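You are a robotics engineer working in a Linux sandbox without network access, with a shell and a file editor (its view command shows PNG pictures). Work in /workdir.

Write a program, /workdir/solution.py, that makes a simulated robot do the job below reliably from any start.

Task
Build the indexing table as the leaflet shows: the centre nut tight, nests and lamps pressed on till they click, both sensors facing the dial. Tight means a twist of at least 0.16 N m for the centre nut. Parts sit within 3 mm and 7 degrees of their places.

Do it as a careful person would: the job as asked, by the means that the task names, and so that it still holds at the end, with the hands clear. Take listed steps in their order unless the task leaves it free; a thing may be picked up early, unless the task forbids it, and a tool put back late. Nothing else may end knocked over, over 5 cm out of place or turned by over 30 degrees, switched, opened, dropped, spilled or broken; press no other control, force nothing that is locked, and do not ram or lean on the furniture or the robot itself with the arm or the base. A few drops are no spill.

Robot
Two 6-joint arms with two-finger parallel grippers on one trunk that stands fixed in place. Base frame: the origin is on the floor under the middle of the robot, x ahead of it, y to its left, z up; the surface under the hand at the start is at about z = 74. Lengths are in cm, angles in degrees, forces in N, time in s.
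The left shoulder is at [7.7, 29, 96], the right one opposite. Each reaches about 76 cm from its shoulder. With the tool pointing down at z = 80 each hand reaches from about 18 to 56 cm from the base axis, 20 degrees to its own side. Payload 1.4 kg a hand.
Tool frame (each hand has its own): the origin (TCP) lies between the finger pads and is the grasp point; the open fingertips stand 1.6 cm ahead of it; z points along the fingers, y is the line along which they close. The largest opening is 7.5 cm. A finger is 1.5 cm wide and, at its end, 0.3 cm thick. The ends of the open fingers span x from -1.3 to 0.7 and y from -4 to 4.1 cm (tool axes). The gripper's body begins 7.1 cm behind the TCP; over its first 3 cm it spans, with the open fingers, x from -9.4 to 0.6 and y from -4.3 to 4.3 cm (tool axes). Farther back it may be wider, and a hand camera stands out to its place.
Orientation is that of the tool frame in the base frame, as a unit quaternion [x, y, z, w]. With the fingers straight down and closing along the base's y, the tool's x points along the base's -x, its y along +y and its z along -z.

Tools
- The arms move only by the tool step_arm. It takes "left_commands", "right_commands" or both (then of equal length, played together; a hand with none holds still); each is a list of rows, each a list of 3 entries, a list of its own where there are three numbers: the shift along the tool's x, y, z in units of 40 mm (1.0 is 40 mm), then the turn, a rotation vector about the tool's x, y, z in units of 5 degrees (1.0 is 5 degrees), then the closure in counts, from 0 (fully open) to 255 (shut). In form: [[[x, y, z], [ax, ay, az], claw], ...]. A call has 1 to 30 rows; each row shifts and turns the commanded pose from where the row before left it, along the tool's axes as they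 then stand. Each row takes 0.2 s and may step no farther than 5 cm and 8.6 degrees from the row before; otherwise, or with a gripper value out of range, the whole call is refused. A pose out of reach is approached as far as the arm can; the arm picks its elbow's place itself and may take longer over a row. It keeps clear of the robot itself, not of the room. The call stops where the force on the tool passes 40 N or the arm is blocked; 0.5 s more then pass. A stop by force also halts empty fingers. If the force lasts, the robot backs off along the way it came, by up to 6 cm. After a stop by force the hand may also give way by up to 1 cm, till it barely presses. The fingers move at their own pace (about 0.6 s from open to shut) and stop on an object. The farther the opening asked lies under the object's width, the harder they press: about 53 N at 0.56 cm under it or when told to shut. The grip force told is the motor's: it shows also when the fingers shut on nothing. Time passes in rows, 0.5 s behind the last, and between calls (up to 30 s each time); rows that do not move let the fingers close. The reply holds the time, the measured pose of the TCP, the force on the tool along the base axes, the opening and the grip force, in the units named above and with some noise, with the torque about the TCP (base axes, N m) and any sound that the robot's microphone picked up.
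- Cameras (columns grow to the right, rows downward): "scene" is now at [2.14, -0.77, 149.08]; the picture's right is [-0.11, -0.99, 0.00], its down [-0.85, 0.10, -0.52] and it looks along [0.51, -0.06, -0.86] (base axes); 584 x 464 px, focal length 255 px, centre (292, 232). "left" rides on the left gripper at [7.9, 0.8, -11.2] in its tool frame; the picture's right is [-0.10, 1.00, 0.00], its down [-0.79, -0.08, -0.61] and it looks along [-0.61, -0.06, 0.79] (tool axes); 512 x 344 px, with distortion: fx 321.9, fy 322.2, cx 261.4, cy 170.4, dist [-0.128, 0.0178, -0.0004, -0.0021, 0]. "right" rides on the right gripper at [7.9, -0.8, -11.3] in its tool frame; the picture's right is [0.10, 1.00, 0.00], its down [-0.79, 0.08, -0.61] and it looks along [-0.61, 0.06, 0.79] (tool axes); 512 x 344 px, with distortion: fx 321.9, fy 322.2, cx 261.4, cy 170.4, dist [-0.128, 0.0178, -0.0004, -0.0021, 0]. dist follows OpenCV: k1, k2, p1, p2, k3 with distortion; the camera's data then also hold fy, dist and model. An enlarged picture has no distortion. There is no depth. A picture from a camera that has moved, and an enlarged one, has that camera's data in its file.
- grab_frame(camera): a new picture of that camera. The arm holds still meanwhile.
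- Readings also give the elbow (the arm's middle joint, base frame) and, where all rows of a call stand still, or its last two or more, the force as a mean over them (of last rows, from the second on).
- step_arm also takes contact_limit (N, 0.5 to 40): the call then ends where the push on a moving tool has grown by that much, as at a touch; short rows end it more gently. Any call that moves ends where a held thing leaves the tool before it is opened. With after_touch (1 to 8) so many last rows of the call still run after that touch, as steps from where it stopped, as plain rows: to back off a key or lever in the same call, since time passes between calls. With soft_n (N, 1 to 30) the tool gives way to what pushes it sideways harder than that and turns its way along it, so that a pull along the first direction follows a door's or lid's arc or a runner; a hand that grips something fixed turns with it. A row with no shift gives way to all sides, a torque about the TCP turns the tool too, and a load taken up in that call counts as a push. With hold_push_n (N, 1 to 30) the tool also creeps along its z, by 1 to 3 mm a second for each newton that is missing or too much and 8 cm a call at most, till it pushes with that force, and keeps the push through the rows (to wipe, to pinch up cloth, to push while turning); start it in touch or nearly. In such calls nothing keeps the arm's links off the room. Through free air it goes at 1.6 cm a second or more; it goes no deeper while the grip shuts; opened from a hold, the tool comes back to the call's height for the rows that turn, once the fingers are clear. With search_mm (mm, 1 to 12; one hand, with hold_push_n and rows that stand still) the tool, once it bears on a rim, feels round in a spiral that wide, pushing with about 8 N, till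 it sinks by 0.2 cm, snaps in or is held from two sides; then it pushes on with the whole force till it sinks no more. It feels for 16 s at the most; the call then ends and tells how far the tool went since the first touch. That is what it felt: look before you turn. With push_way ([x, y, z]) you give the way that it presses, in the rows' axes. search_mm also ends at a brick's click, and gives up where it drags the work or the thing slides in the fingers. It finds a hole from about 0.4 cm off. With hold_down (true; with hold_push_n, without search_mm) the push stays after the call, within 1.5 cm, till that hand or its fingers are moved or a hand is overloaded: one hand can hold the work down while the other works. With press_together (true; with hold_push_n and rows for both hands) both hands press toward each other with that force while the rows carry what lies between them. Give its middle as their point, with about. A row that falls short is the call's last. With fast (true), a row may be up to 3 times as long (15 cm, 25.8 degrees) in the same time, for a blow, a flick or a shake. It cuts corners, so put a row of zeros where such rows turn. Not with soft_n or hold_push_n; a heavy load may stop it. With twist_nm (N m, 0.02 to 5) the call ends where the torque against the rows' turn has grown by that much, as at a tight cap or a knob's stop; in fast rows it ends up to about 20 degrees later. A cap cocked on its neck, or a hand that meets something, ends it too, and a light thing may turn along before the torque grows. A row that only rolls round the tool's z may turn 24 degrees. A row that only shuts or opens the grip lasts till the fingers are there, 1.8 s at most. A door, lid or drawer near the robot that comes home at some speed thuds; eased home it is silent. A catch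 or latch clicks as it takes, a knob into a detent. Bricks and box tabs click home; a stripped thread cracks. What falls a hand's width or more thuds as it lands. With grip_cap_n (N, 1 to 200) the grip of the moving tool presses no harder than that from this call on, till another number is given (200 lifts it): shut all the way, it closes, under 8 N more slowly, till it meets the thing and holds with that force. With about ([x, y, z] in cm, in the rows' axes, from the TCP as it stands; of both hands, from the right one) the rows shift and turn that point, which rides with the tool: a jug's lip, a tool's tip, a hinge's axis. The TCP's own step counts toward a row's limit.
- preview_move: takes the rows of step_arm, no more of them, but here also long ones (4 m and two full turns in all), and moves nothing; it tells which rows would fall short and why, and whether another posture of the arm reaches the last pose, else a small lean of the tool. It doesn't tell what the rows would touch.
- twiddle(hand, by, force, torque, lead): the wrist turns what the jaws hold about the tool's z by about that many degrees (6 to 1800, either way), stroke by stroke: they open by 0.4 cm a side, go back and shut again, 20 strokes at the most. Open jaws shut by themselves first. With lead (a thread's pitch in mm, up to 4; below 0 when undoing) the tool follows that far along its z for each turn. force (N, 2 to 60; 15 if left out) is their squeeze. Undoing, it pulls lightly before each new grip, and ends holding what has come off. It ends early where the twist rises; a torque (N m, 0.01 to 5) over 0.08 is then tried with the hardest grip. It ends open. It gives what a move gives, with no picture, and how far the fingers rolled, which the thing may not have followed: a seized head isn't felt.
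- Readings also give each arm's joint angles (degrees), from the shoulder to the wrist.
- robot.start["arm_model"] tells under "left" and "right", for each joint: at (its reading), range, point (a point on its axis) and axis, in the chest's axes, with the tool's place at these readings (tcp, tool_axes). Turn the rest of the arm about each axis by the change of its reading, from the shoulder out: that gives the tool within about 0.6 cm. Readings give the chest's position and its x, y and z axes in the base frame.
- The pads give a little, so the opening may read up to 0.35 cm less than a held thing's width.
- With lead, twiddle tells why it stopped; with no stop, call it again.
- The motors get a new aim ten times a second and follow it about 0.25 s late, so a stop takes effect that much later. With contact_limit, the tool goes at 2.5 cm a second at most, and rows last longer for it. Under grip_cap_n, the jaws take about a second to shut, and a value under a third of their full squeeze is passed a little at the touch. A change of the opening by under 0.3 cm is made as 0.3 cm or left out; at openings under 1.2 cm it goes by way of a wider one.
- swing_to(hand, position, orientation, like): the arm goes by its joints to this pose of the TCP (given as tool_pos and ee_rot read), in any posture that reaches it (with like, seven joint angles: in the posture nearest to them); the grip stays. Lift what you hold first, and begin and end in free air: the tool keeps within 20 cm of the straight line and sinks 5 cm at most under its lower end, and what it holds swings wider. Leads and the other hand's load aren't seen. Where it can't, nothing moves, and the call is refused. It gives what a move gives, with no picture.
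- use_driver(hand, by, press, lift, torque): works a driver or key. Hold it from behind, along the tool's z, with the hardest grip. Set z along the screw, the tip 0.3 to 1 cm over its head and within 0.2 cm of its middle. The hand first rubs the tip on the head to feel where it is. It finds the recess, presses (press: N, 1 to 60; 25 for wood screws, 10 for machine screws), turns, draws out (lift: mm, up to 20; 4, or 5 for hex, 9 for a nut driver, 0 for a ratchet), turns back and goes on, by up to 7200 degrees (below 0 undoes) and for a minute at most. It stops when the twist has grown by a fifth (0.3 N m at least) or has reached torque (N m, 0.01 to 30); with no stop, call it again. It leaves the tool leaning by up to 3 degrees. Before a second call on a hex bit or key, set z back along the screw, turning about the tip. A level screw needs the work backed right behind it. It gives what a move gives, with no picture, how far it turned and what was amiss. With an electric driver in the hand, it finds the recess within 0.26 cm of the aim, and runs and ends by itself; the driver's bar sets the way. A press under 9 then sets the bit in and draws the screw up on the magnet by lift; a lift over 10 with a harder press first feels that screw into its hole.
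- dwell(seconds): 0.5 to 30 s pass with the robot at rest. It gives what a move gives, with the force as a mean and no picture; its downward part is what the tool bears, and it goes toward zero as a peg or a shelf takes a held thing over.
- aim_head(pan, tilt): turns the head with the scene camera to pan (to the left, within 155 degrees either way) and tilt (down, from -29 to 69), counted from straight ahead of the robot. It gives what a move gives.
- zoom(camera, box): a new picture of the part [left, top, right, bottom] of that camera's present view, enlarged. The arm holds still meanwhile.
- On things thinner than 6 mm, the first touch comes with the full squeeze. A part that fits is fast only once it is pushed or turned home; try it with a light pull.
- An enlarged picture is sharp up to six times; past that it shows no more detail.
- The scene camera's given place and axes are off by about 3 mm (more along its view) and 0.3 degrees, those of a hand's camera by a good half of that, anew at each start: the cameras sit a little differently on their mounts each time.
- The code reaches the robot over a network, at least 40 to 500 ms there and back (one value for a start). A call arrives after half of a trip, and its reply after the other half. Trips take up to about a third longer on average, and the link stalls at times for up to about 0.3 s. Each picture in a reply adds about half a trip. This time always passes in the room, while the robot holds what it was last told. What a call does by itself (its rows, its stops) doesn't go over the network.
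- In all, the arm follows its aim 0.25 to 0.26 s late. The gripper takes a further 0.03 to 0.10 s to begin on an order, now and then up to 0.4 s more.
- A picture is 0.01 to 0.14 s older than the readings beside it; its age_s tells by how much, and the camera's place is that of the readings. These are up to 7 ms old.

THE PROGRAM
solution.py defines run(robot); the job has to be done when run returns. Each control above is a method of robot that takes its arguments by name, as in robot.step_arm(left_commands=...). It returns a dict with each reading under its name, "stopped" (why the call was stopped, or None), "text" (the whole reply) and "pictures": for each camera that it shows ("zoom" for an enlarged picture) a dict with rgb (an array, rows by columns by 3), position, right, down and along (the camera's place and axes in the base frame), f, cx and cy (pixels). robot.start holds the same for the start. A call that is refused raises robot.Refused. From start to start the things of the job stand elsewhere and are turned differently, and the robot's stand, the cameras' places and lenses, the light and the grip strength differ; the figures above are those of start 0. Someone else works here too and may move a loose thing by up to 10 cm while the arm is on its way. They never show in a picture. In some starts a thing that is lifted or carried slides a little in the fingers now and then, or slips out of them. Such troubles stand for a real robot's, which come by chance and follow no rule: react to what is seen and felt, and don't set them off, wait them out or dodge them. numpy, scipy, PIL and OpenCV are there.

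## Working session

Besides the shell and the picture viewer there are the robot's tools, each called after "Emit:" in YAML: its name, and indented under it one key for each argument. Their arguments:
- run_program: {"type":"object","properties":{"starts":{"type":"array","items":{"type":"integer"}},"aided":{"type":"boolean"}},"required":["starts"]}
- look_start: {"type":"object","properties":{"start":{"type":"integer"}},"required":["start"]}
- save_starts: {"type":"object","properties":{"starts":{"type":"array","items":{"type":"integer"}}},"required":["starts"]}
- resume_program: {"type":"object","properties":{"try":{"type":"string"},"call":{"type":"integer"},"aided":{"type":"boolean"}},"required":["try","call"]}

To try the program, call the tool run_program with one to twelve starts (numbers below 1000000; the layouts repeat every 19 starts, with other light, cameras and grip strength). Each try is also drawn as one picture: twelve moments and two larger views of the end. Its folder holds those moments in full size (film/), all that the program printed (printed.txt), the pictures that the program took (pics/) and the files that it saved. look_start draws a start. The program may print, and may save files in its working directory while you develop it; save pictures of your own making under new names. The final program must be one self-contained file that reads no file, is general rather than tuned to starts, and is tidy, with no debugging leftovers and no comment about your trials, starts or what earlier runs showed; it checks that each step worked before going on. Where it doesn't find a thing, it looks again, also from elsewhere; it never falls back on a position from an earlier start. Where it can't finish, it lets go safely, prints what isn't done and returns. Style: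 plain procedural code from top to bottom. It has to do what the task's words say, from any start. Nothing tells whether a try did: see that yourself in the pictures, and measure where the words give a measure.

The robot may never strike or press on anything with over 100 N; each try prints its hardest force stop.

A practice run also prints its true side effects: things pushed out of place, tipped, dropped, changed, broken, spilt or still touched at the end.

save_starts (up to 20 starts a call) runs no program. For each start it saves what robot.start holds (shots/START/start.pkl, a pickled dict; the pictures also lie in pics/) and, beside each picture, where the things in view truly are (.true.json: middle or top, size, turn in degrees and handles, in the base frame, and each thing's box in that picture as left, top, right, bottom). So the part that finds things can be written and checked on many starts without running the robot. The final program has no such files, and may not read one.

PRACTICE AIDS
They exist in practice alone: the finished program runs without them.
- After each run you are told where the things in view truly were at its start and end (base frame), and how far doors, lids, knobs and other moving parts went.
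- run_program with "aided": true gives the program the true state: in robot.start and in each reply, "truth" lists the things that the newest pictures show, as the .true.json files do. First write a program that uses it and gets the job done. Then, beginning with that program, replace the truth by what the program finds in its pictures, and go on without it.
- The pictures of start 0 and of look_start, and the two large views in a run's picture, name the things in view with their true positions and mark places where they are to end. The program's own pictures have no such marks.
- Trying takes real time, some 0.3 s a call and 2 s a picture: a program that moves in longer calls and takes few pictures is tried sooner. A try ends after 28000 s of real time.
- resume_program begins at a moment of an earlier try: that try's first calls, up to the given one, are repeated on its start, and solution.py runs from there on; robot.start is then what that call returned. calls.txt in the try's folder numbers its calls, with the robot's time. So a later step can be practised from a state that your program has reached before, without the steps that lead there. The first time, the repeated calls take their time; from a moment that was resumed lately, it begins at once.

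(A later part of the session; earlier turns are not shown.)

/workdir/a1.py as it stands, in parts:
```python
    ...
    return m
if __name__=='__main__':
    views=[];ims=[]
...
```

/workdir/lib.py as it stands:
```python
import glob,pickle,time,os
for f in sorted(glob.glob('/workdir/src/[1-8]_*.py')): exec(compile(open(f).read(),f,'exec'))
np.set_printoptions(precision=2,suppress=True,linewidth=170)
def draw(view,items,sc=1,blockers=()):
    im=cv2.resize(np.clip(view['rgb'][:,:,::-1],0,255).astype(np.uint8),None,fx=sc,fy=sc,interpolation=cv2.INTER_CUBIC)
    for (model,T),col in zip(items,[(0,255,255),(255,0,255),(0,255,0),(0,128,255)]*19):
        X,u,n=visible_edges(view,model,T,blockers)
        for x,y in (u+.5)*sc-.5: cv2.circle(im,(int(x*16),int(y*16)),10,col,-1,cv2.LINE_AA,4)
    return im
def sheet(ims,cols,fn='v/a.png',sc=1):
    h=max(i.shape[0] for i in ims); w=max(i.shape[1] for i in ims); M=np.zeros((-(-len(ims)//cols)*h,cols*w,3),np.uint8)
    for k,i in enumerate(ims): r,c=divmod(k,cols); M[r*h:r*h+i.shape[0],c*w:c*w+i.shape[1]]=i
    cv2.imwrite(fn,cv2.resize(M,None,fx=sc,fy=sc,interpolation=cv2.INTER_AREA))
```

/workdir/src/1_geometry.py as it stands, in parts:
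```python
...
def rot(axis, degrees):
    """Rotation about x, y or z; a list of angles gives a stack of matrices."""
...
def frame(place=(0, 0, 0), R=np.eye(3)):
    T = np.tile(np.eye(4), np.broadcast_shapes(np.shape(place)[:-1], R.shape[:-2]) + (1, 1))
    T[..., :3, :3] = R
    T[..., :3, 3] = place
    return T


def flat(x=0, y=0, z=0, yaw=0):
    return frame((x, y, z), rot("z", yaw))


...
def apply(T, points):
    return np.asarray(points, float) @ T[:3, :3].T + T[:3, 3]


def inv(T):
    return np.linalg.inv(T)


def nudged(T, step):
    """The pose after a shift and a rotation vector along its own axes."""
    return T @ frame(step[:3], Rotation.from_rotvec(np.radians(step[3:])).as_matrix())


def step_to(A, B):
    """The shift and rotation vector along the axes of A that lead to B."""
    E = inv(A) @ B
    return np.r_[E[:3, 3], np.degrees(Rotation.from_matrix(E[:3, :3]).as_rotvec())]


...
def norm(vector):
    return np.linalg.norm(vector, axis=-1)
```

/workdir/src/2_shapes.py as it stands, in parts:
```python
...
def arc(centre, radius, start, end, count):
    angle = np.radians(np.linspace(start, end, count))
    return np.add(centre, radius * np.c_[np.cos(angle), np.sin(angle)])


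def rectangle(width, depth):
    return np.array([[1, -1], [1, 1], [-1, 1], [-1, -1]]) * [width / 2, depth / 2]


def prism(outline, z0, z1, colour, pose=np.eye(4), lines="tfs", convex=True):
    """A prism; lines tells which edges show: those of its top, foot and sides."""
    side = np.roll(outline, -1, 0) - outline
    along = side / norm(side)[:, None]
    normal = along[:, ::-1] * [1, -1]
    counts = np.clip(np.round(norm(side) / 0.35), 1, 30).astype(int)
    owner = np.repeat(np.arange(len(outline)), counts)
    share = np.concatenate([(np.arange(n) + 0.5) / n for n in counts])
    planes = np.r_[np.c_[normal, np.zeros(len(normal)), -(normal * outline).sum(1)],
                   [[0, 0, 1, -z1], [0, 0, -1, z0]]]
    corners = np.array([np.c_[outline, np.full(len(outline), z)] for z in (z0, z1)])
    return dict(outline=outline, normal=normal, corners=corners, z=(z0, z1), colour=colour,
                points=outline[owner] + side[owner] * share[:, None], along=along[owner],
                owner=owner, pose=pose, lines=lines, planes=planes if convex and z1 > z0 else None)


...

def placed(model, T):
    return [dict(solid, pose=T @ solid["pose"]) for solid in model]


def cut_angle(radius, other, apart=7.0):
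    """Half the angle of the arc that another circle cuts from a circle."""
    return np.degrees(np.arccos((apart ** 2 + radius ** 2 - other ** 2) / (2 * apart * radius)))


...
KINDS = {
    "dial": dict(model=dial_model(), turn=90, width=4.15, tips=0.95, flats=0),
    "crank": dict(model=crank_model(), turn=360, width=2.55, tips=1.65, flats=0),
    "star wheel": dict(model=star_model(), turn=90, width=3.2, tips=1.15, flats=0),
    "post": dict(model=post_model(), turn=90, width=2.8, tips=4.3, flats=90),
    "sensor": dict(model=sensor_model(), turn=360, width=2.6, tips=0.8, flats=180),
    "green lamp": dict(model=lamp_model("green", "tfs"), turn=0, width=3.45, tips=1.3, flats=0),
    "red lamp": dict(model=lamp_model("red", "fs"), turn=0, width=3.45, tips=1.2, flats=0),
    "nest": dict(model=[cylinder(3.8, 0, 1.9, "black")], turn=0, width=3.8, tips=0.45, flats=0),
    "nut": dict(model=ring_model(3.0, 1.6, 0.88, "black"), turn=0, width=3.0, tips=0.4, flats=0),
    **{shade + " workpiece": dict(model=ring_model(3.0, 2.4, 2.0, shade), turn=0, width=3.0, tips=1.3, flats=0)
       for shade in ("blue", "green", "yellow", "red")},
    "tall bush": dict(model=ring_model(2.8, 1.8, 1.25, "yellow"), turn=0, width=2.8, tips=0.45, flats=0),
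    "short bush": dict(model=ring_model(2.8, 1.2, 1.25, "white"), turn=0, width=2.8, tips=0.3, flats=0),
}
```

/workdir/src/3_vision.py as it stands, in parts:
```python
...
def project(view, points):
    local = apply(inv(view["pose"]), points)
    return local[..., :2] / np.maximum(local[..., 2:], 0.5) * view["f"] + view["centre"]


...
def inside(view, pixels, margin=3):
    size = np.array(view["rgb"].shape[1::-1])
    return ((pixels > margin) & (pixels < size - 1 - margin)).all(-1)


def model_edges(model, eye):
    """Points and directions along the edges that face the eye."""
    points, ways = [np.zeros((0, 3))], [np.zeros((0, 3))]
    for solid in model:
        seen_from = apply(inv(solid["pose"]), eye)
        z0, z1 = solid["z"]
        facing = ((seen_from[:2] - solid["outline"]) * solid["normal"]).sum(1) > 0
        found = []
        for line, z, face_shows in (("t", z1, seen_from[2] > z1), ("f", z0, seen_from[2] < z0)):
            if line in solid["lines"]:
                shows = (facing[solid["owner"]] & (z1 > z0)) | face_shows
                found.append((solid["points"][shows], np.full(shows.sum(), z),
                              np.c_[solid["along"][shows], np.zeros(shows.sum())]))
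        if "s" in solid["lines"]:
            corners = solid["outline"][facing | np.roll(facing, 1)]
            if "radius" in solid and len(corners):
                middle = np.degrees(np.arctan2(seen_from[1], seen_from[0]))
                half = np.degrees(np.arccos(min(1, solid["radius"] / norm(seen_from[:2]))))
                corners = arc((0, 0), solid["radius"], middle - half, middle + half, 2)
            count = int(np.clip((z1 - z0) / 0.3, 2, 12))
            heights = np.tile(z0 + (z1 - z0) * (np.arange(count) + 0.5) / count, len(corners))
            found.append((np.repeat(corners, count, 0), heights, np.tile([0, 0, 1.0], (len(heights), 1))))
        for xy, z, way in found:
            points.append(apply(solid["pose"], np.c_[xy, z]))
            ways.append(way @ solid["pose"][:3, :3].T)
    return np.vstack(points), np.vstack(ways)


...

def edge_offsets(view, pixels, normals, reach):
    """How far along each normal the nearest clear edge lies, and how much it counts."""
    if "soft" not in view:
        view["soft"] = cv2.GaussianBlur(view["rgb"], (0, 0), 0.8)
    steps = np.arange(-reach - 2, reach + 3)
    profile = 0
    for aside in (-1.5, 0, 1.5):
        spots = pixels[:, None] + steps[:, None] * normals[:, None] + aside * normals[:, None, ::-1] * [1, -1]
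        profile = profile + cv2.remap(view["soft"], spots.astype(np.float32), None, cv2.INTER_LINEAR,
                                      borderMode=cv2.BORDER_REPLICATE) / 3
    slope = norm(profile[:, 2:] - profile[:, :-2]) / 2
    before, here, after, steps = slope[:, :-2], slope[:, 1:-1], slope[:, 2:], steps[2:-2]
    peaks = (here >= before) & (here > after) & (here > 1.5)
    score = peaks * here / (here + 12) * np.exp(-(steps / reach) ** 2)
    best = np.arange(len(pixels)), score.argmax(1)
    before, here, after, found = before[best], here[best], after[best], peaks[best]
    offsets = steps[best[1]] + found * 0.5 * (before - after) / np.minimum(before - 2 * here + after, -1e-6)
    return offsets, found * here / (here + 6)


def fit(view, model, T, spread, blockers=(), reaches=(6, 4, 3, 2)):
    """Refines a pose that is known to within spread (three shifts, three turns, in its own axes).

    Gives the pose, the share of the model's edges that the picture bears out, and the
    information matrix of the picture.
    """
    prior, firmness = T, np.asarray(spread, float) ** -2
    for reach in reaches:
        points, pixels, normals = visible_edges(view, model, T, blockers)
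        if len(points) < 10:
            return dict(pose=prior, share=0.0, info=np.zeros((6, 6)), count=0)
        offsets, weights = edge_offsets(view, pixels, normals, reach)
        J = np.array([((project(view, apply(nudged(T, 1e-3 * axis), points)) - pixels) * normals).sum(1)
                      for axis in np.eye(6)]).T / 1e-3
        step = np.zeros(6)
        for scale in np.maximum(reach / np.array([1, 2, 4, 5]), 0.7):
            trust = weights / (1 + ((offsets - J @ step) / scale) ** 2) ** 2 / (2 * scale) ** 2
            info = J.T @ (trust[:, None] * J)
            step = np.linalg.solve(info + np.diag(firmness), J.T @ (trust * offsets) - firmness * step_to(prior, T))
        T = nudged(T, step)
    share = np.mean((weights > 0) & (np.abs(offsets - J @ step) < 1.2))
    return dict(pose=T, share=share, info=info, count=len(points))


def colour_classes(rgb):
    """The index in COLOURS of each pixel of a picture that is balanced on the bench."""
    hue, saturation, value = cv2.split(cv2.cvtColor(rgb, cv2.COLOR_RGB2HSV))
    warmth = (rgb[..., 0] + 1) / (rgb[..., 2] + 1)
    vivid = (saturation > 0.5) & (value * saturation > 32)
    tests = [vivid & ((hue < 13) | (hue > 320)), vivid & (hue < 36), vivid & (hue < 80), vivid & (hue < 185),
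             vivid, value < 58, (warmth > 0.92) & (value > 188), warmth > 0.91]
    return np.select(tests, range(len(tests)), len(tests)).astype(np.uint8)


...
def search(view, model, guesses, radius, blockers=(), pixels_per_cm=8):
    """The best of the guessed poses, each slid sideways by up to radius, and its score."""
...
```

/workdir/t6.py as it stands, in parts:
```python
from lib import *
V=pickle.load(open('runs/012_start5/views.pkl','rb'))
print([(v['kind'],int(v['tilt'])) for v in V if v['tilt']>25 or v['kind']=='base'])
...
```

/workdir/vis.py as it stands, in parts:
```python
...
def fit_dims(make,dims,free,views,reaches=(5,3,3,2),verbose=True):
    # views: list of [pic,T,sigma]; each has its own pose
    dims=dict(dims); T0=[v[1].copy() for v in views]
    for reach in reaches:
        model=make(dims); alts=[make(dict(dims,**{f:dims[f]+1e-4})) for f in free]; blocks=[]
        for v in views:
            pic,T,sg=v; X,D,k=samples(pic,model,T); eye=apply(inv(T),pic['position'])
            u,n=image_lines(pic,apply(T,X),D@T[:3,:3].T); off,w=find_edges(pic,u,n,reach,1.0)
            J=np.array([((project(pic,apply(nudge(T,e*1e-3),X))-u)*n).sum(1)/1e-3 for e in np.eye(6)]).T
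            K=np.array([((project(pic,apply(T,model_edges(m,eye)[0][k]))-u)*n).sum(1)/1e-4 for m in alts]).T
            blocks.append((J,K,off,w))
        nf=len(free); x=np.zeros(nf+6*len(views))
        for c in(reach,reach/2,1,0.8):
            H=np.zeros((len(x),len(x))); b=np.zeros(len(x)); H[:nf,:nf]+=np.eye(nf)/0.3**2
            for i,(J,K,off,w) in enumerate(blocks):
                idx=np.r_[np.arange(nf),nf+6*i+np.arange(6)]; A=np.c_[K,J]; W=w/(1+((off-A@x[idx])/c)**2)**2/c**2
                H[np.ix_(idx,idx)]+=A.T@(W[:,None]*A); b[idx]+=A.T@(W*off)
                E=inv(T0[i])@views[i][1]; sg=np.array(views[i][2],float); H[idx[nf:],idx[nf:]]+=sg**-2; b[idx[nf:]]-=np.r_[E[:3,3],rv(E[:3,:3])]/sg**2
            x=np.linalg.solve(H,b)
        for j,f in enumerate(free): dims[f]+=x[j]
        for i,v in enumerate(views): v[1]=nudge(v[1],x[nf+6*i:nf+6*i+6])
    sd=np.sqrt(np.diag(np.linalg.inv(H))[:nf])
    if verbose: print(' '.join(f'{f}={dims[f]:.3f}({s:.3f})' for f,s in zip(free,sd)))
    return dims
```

View /workdir/v/a.png

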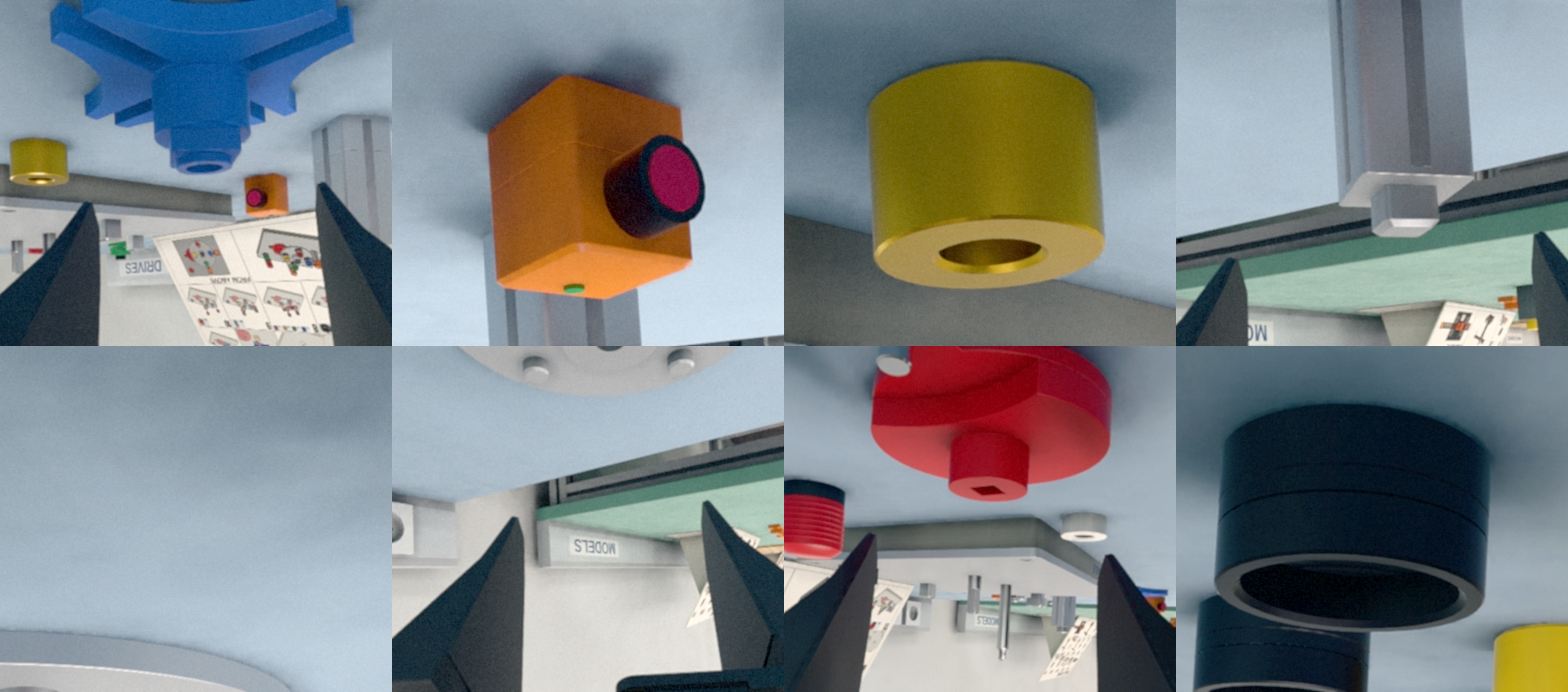

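View /workdir/v/b.png

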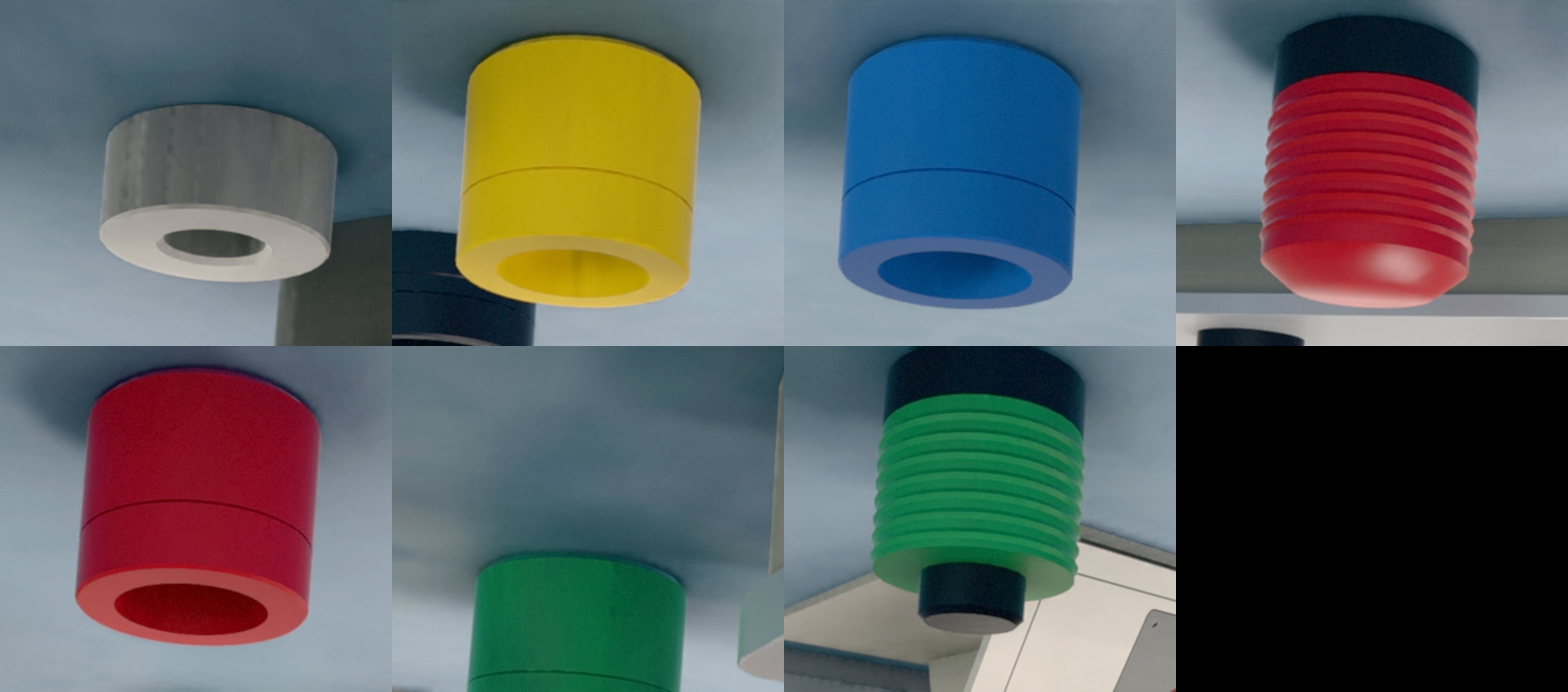

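```bash
cd /workdir && python3 - <<'E'
s=open('src/2_shapes.py').read()
a=s.index('def prism('); b=s.index('def placed(')
s=s[:a]+'''def prism(outline, z0, z1, colour, pose=np.eye(4), lines="tfs", bevels=(0, 0), slop=0, convex=True):
    """A prism with bevels at its foot and top, whose edges are sharp to within slop.

    lines tells which edges show: those of its top, its foot and its sides.
    """
    side = np.roll(outline, -1, 0) - outline
    normal = side[:, ::-1] * [1, -1] / norm(side)[:, None]
    counts = np.clip(np.round(norm(side) / 0.23), 1, 30).astype(int)
    owner = np.repeat(np.arange(len(outline)), counts)
    share = np.concatenate([(np.arange(n) + 0.5) / n for n in counts])
    planes = np.r_[np.c_[normal, np.zeros(len(normal)), -(normal * outline).sum(1)],
                   [[0, 0, 1, -z1], [0, 0, -1, z0]]]
    corners = np.array([np.c_[outline, np.full(len(outline), z)] for z in (z0, z1)])
    return dict(outline=outline, normal=normal, corners=corners, z=(z0, z1), colour=colour, pose=pose,
                points=outline[owner] + side[owner] * share[:, None], outward=normal[owner], lines=lines,
                bevels=bevels, slop=slop, planes=planes if convex and z1 > z0 else None)


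def cylinder(diameter, z0, z1, colour, pose=np.eye(4), lines="tfs", bevels=(0, 0), slop=0):
    sides = int(np.clip(12 * diameter + 6.5, 16, 72))
    outline = arc((0, 0), diameter / 2 / np.cos(np.pi / sides), 0, 360, sides + 1)[:-1]
    return dict(prism(outline, z0, z1, colour, pose, lines, bevels, slop), radius=diameter / 2)


def block(width, z0, z1, colour, pose=np.eye(4), lines="tfs", bevels=(0, 0), corner=0):
    outline = rectangle(width, width)
    if corner:
        cut = [outline + (np.roll(outline, way, 0) - outline) * corner / width for way in (1, -1)]
        outline = np.stack(cut, 1).reshape(-1, 2)
    return prism(outline, z0, z1, colour, pose, lines, bevels)


def hole(diameter, z, pose=np.eye(4), slop=0):
    return cylinder(diameter, z, z, None, pose, "t", slop=slop)


'''+s[b:]
open('src/2_shapes.py','w').write(s)
s=open('src/3_vision.py').read()
a=s.index('def model_edges('); b=s.index('def edge_offsets(')
s=s[:a]+'''def rim_edges(solid, eye, top):
    """The visible points of a solid's top or foot rim, as rows of place, direction and slop."""
    up, z, bevel = 2 * top - 1, solid["z"][top], solid["bevels"][top]
    outward = solid["outward"]
    over_side = ((eye[:2] - solid["points"]) * outward).sum(1)
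    over_end = up * (eye[2] - z)
    side_shows = (over_side > 0) & (solid["z"][1] > solid["z"][0])
    crease = side_shows & (over_end > 0)
    inward = np.where(crease, 0.5, (over_side + over_end > 0) == side_shows)
    return np.c_[solid["points"] - outward * (bevel * inward)[:, None], z - up * bevel * (1 - inward),
                 outward[:, ::-1] * [-1, 1], np.zeros(len(outward)),
                 solid["slop"] + crease * bevel * 0.6][side_shows | (over_end > 0)]


def side_edges(solid, eye):
    """The visible points of a solid's upright edges, as rows of place, direction and slop."""
    facing = ((eye[:2] - solid["outline"]) * solid["normal"]).sum(1) > 0
    shows = facing | np.roll(facing, 1)
    corners, slop = solid["outline"][shows], solid["slop"] + 0.03 * (facing & np.roll(facing, 1))[shows]
    if "radius" in solid and len(corners):
        middle = np.degrees(np.arctan2(eye[1], eye[0]))
        half = np.degrees(np.arccos(min(1, solid["radius"] / norm(eye[:2]))))
        corners, slop = arc((0, 0), solid["radius"], middle - half, middle + half, 2), np.full(2, solid["slop"])
    z0, z1 = solid["z"][0] + solid["bevels"][0], solid["z"][1] - solid["bevels"][1]
    count = int(np.clip((z1 - z0) / 0.19, 2, 16))
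    heights = np.tile(z0 + (z1 - z0) * (np.arange(count) + 0.5) / count, len(corners))
    return np.c_[np.repeat(corners, count, 0), heights, np.tile([0, 0, 1], (len(heights), 1)), np.repeat(slop, count)]


def model_edges(model, eye):
    """The edge points that face the eye, as rows of place, direction, slop and the solid's index."""
    edges = [np.zeros((0, 8))]
    for index, solid in enumerate(model):
        local = apply(inv(solid["pose"]), eye)
        for name in solid["lines"]:
            rows = side_edges(solid, local) if name == "s" else rim_edges(solid, local, name == "t")
            edges.append(np.c_[apply(solid["pose"], rows[:, :3]), rows[:, 3:6] @ solid["pose"][:3, :3].T,
                               rows[:, 6], np.full(len(rows), index)])
    return np.vstack(edges)


def hidden(points, eye, solids, grow, owners=-1):
    """Which points lie behind one of the convex solids, grown by so much, other than their own."""
    behind = np.zeros(len(points), bool)
    for index, solid in enumerate(solids):
        if solid["planes"] is None:
            continue
        planes = solid["planes"] @ inv(solid["pose"])
        near = points @ planes[:, :3].T + planes[:, 3] - grow
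        far = planes[:, :3] @ eye + planes[:, 3] - grow
        some = np.flatnonzero(~((near > 0) & (far > 0)).any(1) & (owners != index))
        near = near[some]
        crossing = near / np.where(np.abs(near - far) < 1e-9, 1e-9, near - far)
        behind[some] |= np.where(near > 0, crossing, 0).max(1) < np.where(far > 0, crossing, 1).min(1)
    return behind


def visible_edges(view, model, T, blockers):
    """The rows of model_edges that show in a view, their pixels, and their normals in the picture."""
    eye = apply(inv(T), view["pose"][:3, 3])
    edges = model_edges(model, eye)
    edges = edges[inside(view, project(view, apply(T, edges[:, :3])))]
    edges = edges[~hidden(edges[:, :3], eye, model, -0.03, edges[:, 7])]
    edges = edges[~hidden(apply(T, edges[:, :3]), view["pose"][:3, 3], blockers, 0.08)]
    pixels = project(view, apply(T, edges[:, :3]))
    along = project(view, apply(T, edges[:, :3] + 0.01 * edges[:, 3:6])) - pixels
    return edges, pixels, along[:, ::-1] * [1, -1] / (norm(along)[:, None] + 1e-12)


'''+s[b:]
a=s.index('    prior, firmness = T'); b=s.index('def colour_classes')
s=s[:a]+'''    prior, firmness = T, np.asarray(spread, float) ** -2
    for reach in reaches:
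        edges, pixels, normals = visible_edges(view, model, T, blockers)
        if len(edges) < 10:
            return dict(pose=prior, share=0.0, info=np.zeros((6, 6)), count=0)
        points = edges[:, :3]
        pixels_per_cm = view["f"] / np.median(norm(apply(T, points) - view["pose"][:3, 3]))
        grain, slop = max(1, pixels_per_cm / 35), edges[:, 6] * pixels_per_cm
        offsets, weights = edge_offsets(view, pixels, normals, int(round(reach * grain)))
        J = np.array([((project(view, apply(nudged(T, 1e-3 * axis), points)) - pixels) * normals).sum(1)
                      for axis in np.eye(6)]).T / 1e-3
        step = np.zeros(6)
        for scale in np.maximum(reach / np.array([1, 2, 4, 5]), 0.7):
            scale = np.hypot(scale * grain, slop)
            trust = weights / (1 + ((offsets - J @ step) / scale) ** 2) ** 2 / (2 * scale) ** 2
            info = J.T @ (trust[:, None] * J)
            step = np.linalg.solve(info + np.diag(firmness), J.T @ (trust * offsets) - firmness * step_to(prior, T))
        T = nudged(T, step)
    share = np.mean((weights > 0) & (np.abs(offsets - J @ step) < 1.2 * grain + slop))
    return dict(pose=T, share=share, info=info, count=len(points))


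'''+s[b:]
open('src/3_vision.py','w').write(s)
E
cat > dims.py <<'E'
from lib import *
def fit_dims(make,dims,free,views,reaches=(10,7,5,4,3),prior=.15):
    dims=dict(dims); nf=len(free)
    for reach in reaches:
        model=make(SimpleNamespace(**dims)); alts=[make(SimpleNamespace(**dict(dims,**{f:dims[f]+1e-5}))) for f in free]; blocks=[]
        for v in views:
            view,T=v['view'],v['T']; eye=apply(inv(T),view['pose'][:3,3])
            e,u,n=visible_edges(view,model,T,v['blockers']); al=model_edges(model,eye)
            k=[int(np.argmin(np.abs(al-r).sum(1))) for r in e]
            others=[model_edges(m,eye) for m in alts]
            if len(e)<20 or any(len(o)!=len(al) for o in others): blocks.append(None); continue
            off,w=edge_offsets(view,u,n,reach); ppc=view['f']/norm(T[:3,3]-view['pose'][:3,3])
            J=np.array([((project(view,apply(nudged(T,a*1e-3),e[:,:3]))-u)*n).sum(1)/1e-3 for a in np.eye(6)]).T
            K=np.array([((project(view,apply(T,o[k,:3]))-u)*n).sum(1)/1e-5 for o in others]).T
            blocks.append((J,K,off,w,e[:,6]*ppc))
        x=np.zeros(nf+6*len(views))
        for c in(reach,reach/2,1.5,1.):
            H=np.zeros((len(x),len(x))); b=np.zeros(len(x)); H[:nf,:nf]+=np.eye(nf)/prior**2
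            for i,B in enumerate(blocks):
                idx=np.r_[np.arange(nf),nf+6*i+np.arange(6)]; sg=np.array(views[i]['spread'],float)
                H[idx[nf:],idx[nf:]]+=sg**-2; b[idx[nf:]]-=step_to(views[i]['T0'],views[i]['T'])/sg**2
                if B is None: continue
                J,K,off,w,slop=B; A=np.c_[K,J]; cc=np.hypot(c,slop); W=w/(1+((off-A@x[idx])/cc)**2)**2/cc**2
                H[np.ix_(idx,idx)]+=A.T@(W[:,None]*A); b[idx]+=A.T@(W*off)
            x=np.linalg.solve(H,b)
        for j,f in enumerate(free): dims[f]+=x[j]
        for i,v in enumerate(views): v['T']=nudged(v['T'],x[nf+6*i:nf+6*i+6])
    sd=np.sqrt(np.diag(np.linalg.inv(H))[:nf])
    print(' '.join(f'{f}={dims[f]:.3f}'+('?' if s>.015 else '') for f,s in zip(free,sd)))
    return dims
def star(d):
    bite = cut_angle(d.ra, d.R); e=np.sqrt(d.R**2-d.w**2)
    slot = np.array([[e, -d.w], [d.s0, -d.w], [d.s0, d.w], [e, d.w]]) @ rot("z", 45)[:2, :2].T
    quarter = np.r_[arc((7, 0), d.ra, 180 + bite, 180 - bite, 14), slot]
    outline = np.vstack([quarter @ rot("z", turn)[:2, :2].T for turn in (0, 90, 180, 270)])
    return [prism(outline, 0, d.t, "blue", lines="t", convex=False), cylinder(d.hd, d.t, d.hh, "blue"),
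            block(d.sq, d.hh, d.sh, "blue",bevels=(0,d.b)), cylinder(d.cd, d.sh, d.H, "blue", lines="ts"), hole(d.hole, d.H,slop=.03)]
def crank(d):
    bite, rim = cut_angle(d.ra, d.D/2), cut_angle(d.D/2, d.ra)
    disc = np.r_[arc((0, 0), d.D/2, rim, 360 - rim, 48)[:-1], arc((7, 0), d.ra, 180 + bite, 180 - bite, 14)[:-1]]
    return [cylinder(d.D, 0, d.t, "red", lines="f"), cylinder(d.ed, 0, d.t, "red", flat(4.95, 0)),
            prism(rectangle(2, d.ed), 0, d.t, "red", flat(3.95, 0), ""),
            prism(disc, d.t, d.t2, "red", lines="t", convex=False), cylinder(d.pd, d.t, d.ph, None, flat(4.95, 0)),
            cylinder(d.hd, d.t2, d.H, "red"), block(d.sq, d.H, d.H, None, lines="t")]
def dial(d): return [cylinder(d.D,0,d.t,'grey',bevels=(0,d.b0)),*[cylinder(d.pd,d.t,d.ph,'grey',flat(yaw=t)@flat(d.pr),bevels=(0,d.b)) for t in(0,90,180,270)],cylinder(d.hd,d.t,d.H,'grey'),hole(d.hole,d.H)]
def ring(d): return [cylinder(d.D,0,d.H,'grey',bevels=(d.b0,d.b1)),hole(d.hole,d.H,slop=d.sl)]
M={'star wheel':(star,dict(R=4.95,w=.43,ra=3.87,s0=1.9,t=.8,hd=3.2,hh=2.55,sq=2.2,sh=3.3,cd=1.8,H=3.6,hole=1.24,b=.1),['H']),
'crank':(crank,dict(D=7.5,ra=5.08,t=.6,t2=1.4,hd=2.55,H=2.8,sq=.89,pd=.75,ph=1.45,ed=1.55),['H']),
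'dial':(dial,dict(D=14.8,t=.6,hd=4.15,H=2.2,hole=1.24,pd=1.38,ph=1.2,pr=5.33,b=.1,b0=.02),['D']),
'post':(lambda d:[block(d.w,0,d.h,None,corner=d.c),block(d.p,d.h,d.H,None,bevels=(0,d.b))],dict(w=2.8,h=6.25,p=1.38,H=7.2,b=.15,c=.03),['w']),
'sensor':(lambda d:[block(d.w,0,d.H,'orange',bevels=(d.b,d.b),corner=d.c),cylinder(d.ld,d.w/2,d.le,'black',frame((0,0,d.lz),rot('y',90)),bevels=(0,d.lb))],dict(w=2.6,H=2.8,ld=1.4,le=2.23,lz=1.9,b=.05,c=.05,lb=.03),['w']),
'nest':(ring,dict(D=3.8,H=1.9,hole=3.3,b0=.03,b1=.03,sl=.05),['D','sl']),
'tall bush':(ring,dict(D=2.8,H=1.8,hole=1.32,b0=.05,b1=.05,sl=.04),['D','sl']),
'short bush':(ring,dict(D=2.8,H=1.2,hole=1.32,b0=.05,b1=.05,sl=.04),['D','sl']),
'workpiece':(ring,dict(D=3,H=2.4,hole=2,b0=.1,b1=.03,sl=.0),['D','sl']),
'green lamp':(lambda d:[cylinder(d.D0,0,d.h0,'black',lines='fst',bevels=(d.b0,0)),cylinder(d.D,d.h0,d.h,'green',lines='ts',slop=.03),cylinder(d.sd,d.h,d.H,'black',bevels=(0,d.b))],dict(D0=3.3,h0=1.04,D=3.42,h=3.27,sd=1.75,H=4,b=.12,b0=.03),['H']),
'red lamp':(lambda d:[cylinder(d.D0,0,d.h0,'black',lines='fst',bevels=(d.b0,0)),cylinder(d.D,d.h0,d.H,'red',lines='ts',slop=.03,bevels=(0,d.b))],dict(D0=3.3,h0=1.04,D=3.42,H=3.8,b=.55,b0=.03),['D0'])}
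if __name__=='__main__':
    V=pickle.load(open('runs/012_start5/views.pkl','rb')); ims=[]
    for name,(mk,d,fixed) in M.items():
        vs=[dict(v,view=dict(v['view'],rgb=v['view']['rgb'].astype('float32'))) for v in V if name in v['kind']]
        keep=[]
        for v in vs:
            m=mk(SimpleNamespace(**d)); g=[v['pose']@flat(yaw=y) for y in((-4,0,4) if KINDS[v['kind']]['turn'] else (0,))]
            T,sc=search(v['view'],KINDS[v['kind']]['model'],g,.8,v['blockers'],16); v['spread']=(.5,.5,.1,.2,.2,5 if KINDS[v['kind']]['turn'] else .01)
            f=fit(v['view'],m,T,v['spread'],v['blockers'],(8,6,4,3)); v['T']=f['pose']; v['T0']=T
            if f['share']>.45: keep.append(v)
        print(name,len(keep),'/',len(vs),end=' '); d=fit_dims(mk,d,[k for k in d if k not in fixed],keep)
        print('    ',[(np.round(v['T'][:3,3]-v['pose'][:3,3],2).tolist(),float(round(fit(v['view'],mk(SimpleNamespace(**d)),v['T'],v['spread'],v['blockers'])['share'],2))) for v in keep[:4]])
        v=keep[min(2,len(keep)-1)]; ims.append(draw(v['view'],[(mk(SimpleNamespace(**d)),v['T'])],1,v['blockers'])[:,60:452])
    sheet(ims,4)
E
python3 dims.py
```

```text
star wheel 4 / 4 R=4.914? w=0.429 ra=3.891 s0=1.703 t=0.815 hd=3.142 hh=2.573 sq=2.153 sh=3.262? cd=1.806 hole=1.213 b=-0.031?
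     [([-0.2, 0.17, 0.04], 0.92), ([-0.28, 0.18, -0.06], 0.83), ([-0.22, 0.11, 0.03], 0.82), ([-0.15, 0.39, -0.13], 0.85)]
crank 4 / 4 D=7.611 ra=5.072 t=0.615? t2=1.366 hd=2.567 sq=0.886 pd=0.714 ph=1.421? ed=1.589?
     [([0.08, -0.09, 0.17], 0.94), ([0.06, -0.02, 0.08], 0.87), ([0.07, 0.01, -0.01], 0.82), ([0.16, -0.03, 0.03], 0.91)]
dial 4 / 4 t=0.375? hd=4.149 H=1.969? hole=1.196? pd=1.308 ph=0.944? pr=5.349 b=-0.017? b0=-0.045?
     [([-0.42, 0.35, -0.01], 0.84), ([-0.51, 0.52, -0.08], 0.9), ([-0.48, 0.52, -0.01], 0.91), ([-0.7, 0.54, 0.09], 0.84)]
post 4 / 4 h=6.057? p=1.356 H=7.160? b=0.221? c=0.130
     [([-0.45, 0.42, -0.16], 0.88), ([-0.46, 0.41, -0.05], 0.82), ([-0.47, 0.48, 0.02], 0.89), ([-0.6, 0.07, 0.19], 0.62)]
sensor 4 / 4 H=2.663 ld=1.364 le=2.190 lz=1.777 b=-0.018 c=0.139 lb=-0.029
     [([-0.02, 0.27, -0.0], 0.95), ([-0.39, 0.44, -0.19], 0.98), ([-0.26, 0.49, -0.04], 0.86), ([-0.21, 0.38, 0.05], 0.85)]
nest 4 / 4 H=1.940? hole=3.294? b0=0.078? b1=0.009
     [([-0.08, -0.28, 0.07], 0.93), ([-0.13, -0.17, -0.07], 0.82), ([-0.08, -0.16, -0.07], 0.76), ([0.07, -0.24, 0.03], 0.98)]
tall bush 4 / 4 H=1.811? hole=1.418 b0=0.004? b1=0.057
     [([0.07, -0.28, -0.1], 0.96), ([0.08, -0.19, -0.1], 0.99), ([0.03, 0.08, -0.05], 0.97), ([0.24, -0.14, -0.05], 1.0)]
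short bush 4 / 4 H=1.130? hole=1.240 b0=0.003? b1=-0.020
     [([0.22, 0.11, 0.21], 0.97), ([0.04, 0.1, 0.07], 0.97), ([0.0, 0.17, 0.04], 0.95), ([0.16, 0.25, 0.23], 1.0)]
workpiece 15 / 16 H=2.408 hole=1.988 b0=0.090 b1=0.041
     [([-0.15, -0.27, 0.19], 0.99), ([-0.02, -0.11, 0.04], 1.0), ([-0.1, -0.12, -0.01], 0.97), ([0.01, -0.12, 0.0], 1.0)]
green lamp 4 / 4 D0=3.199? h0=1.039? D=3.211? h=3.237 sd=1.662? b=0.120? b0=0.223?
     [([-0.97, -0.11, -0.12], 0.89), ([-0.73, -0.12, 0.08], 0.91), ([-0.66, -0.35, 0.14], 0.89), ([-0.73, -0.52, -0.13], 0.92)]
red lamp 4 / 4 h0=0.902? D=3.444 H=3.801? b=0.469? b0=0.065?
     [([-0.02, -0.19, 0.06], 0.85), ([-0.15, 0.06, 0.12], 0.85), ([-0.02, 0.0, 0.05], 0.84), ([-0.02, -0.1, -0.03], 0.85)]
```

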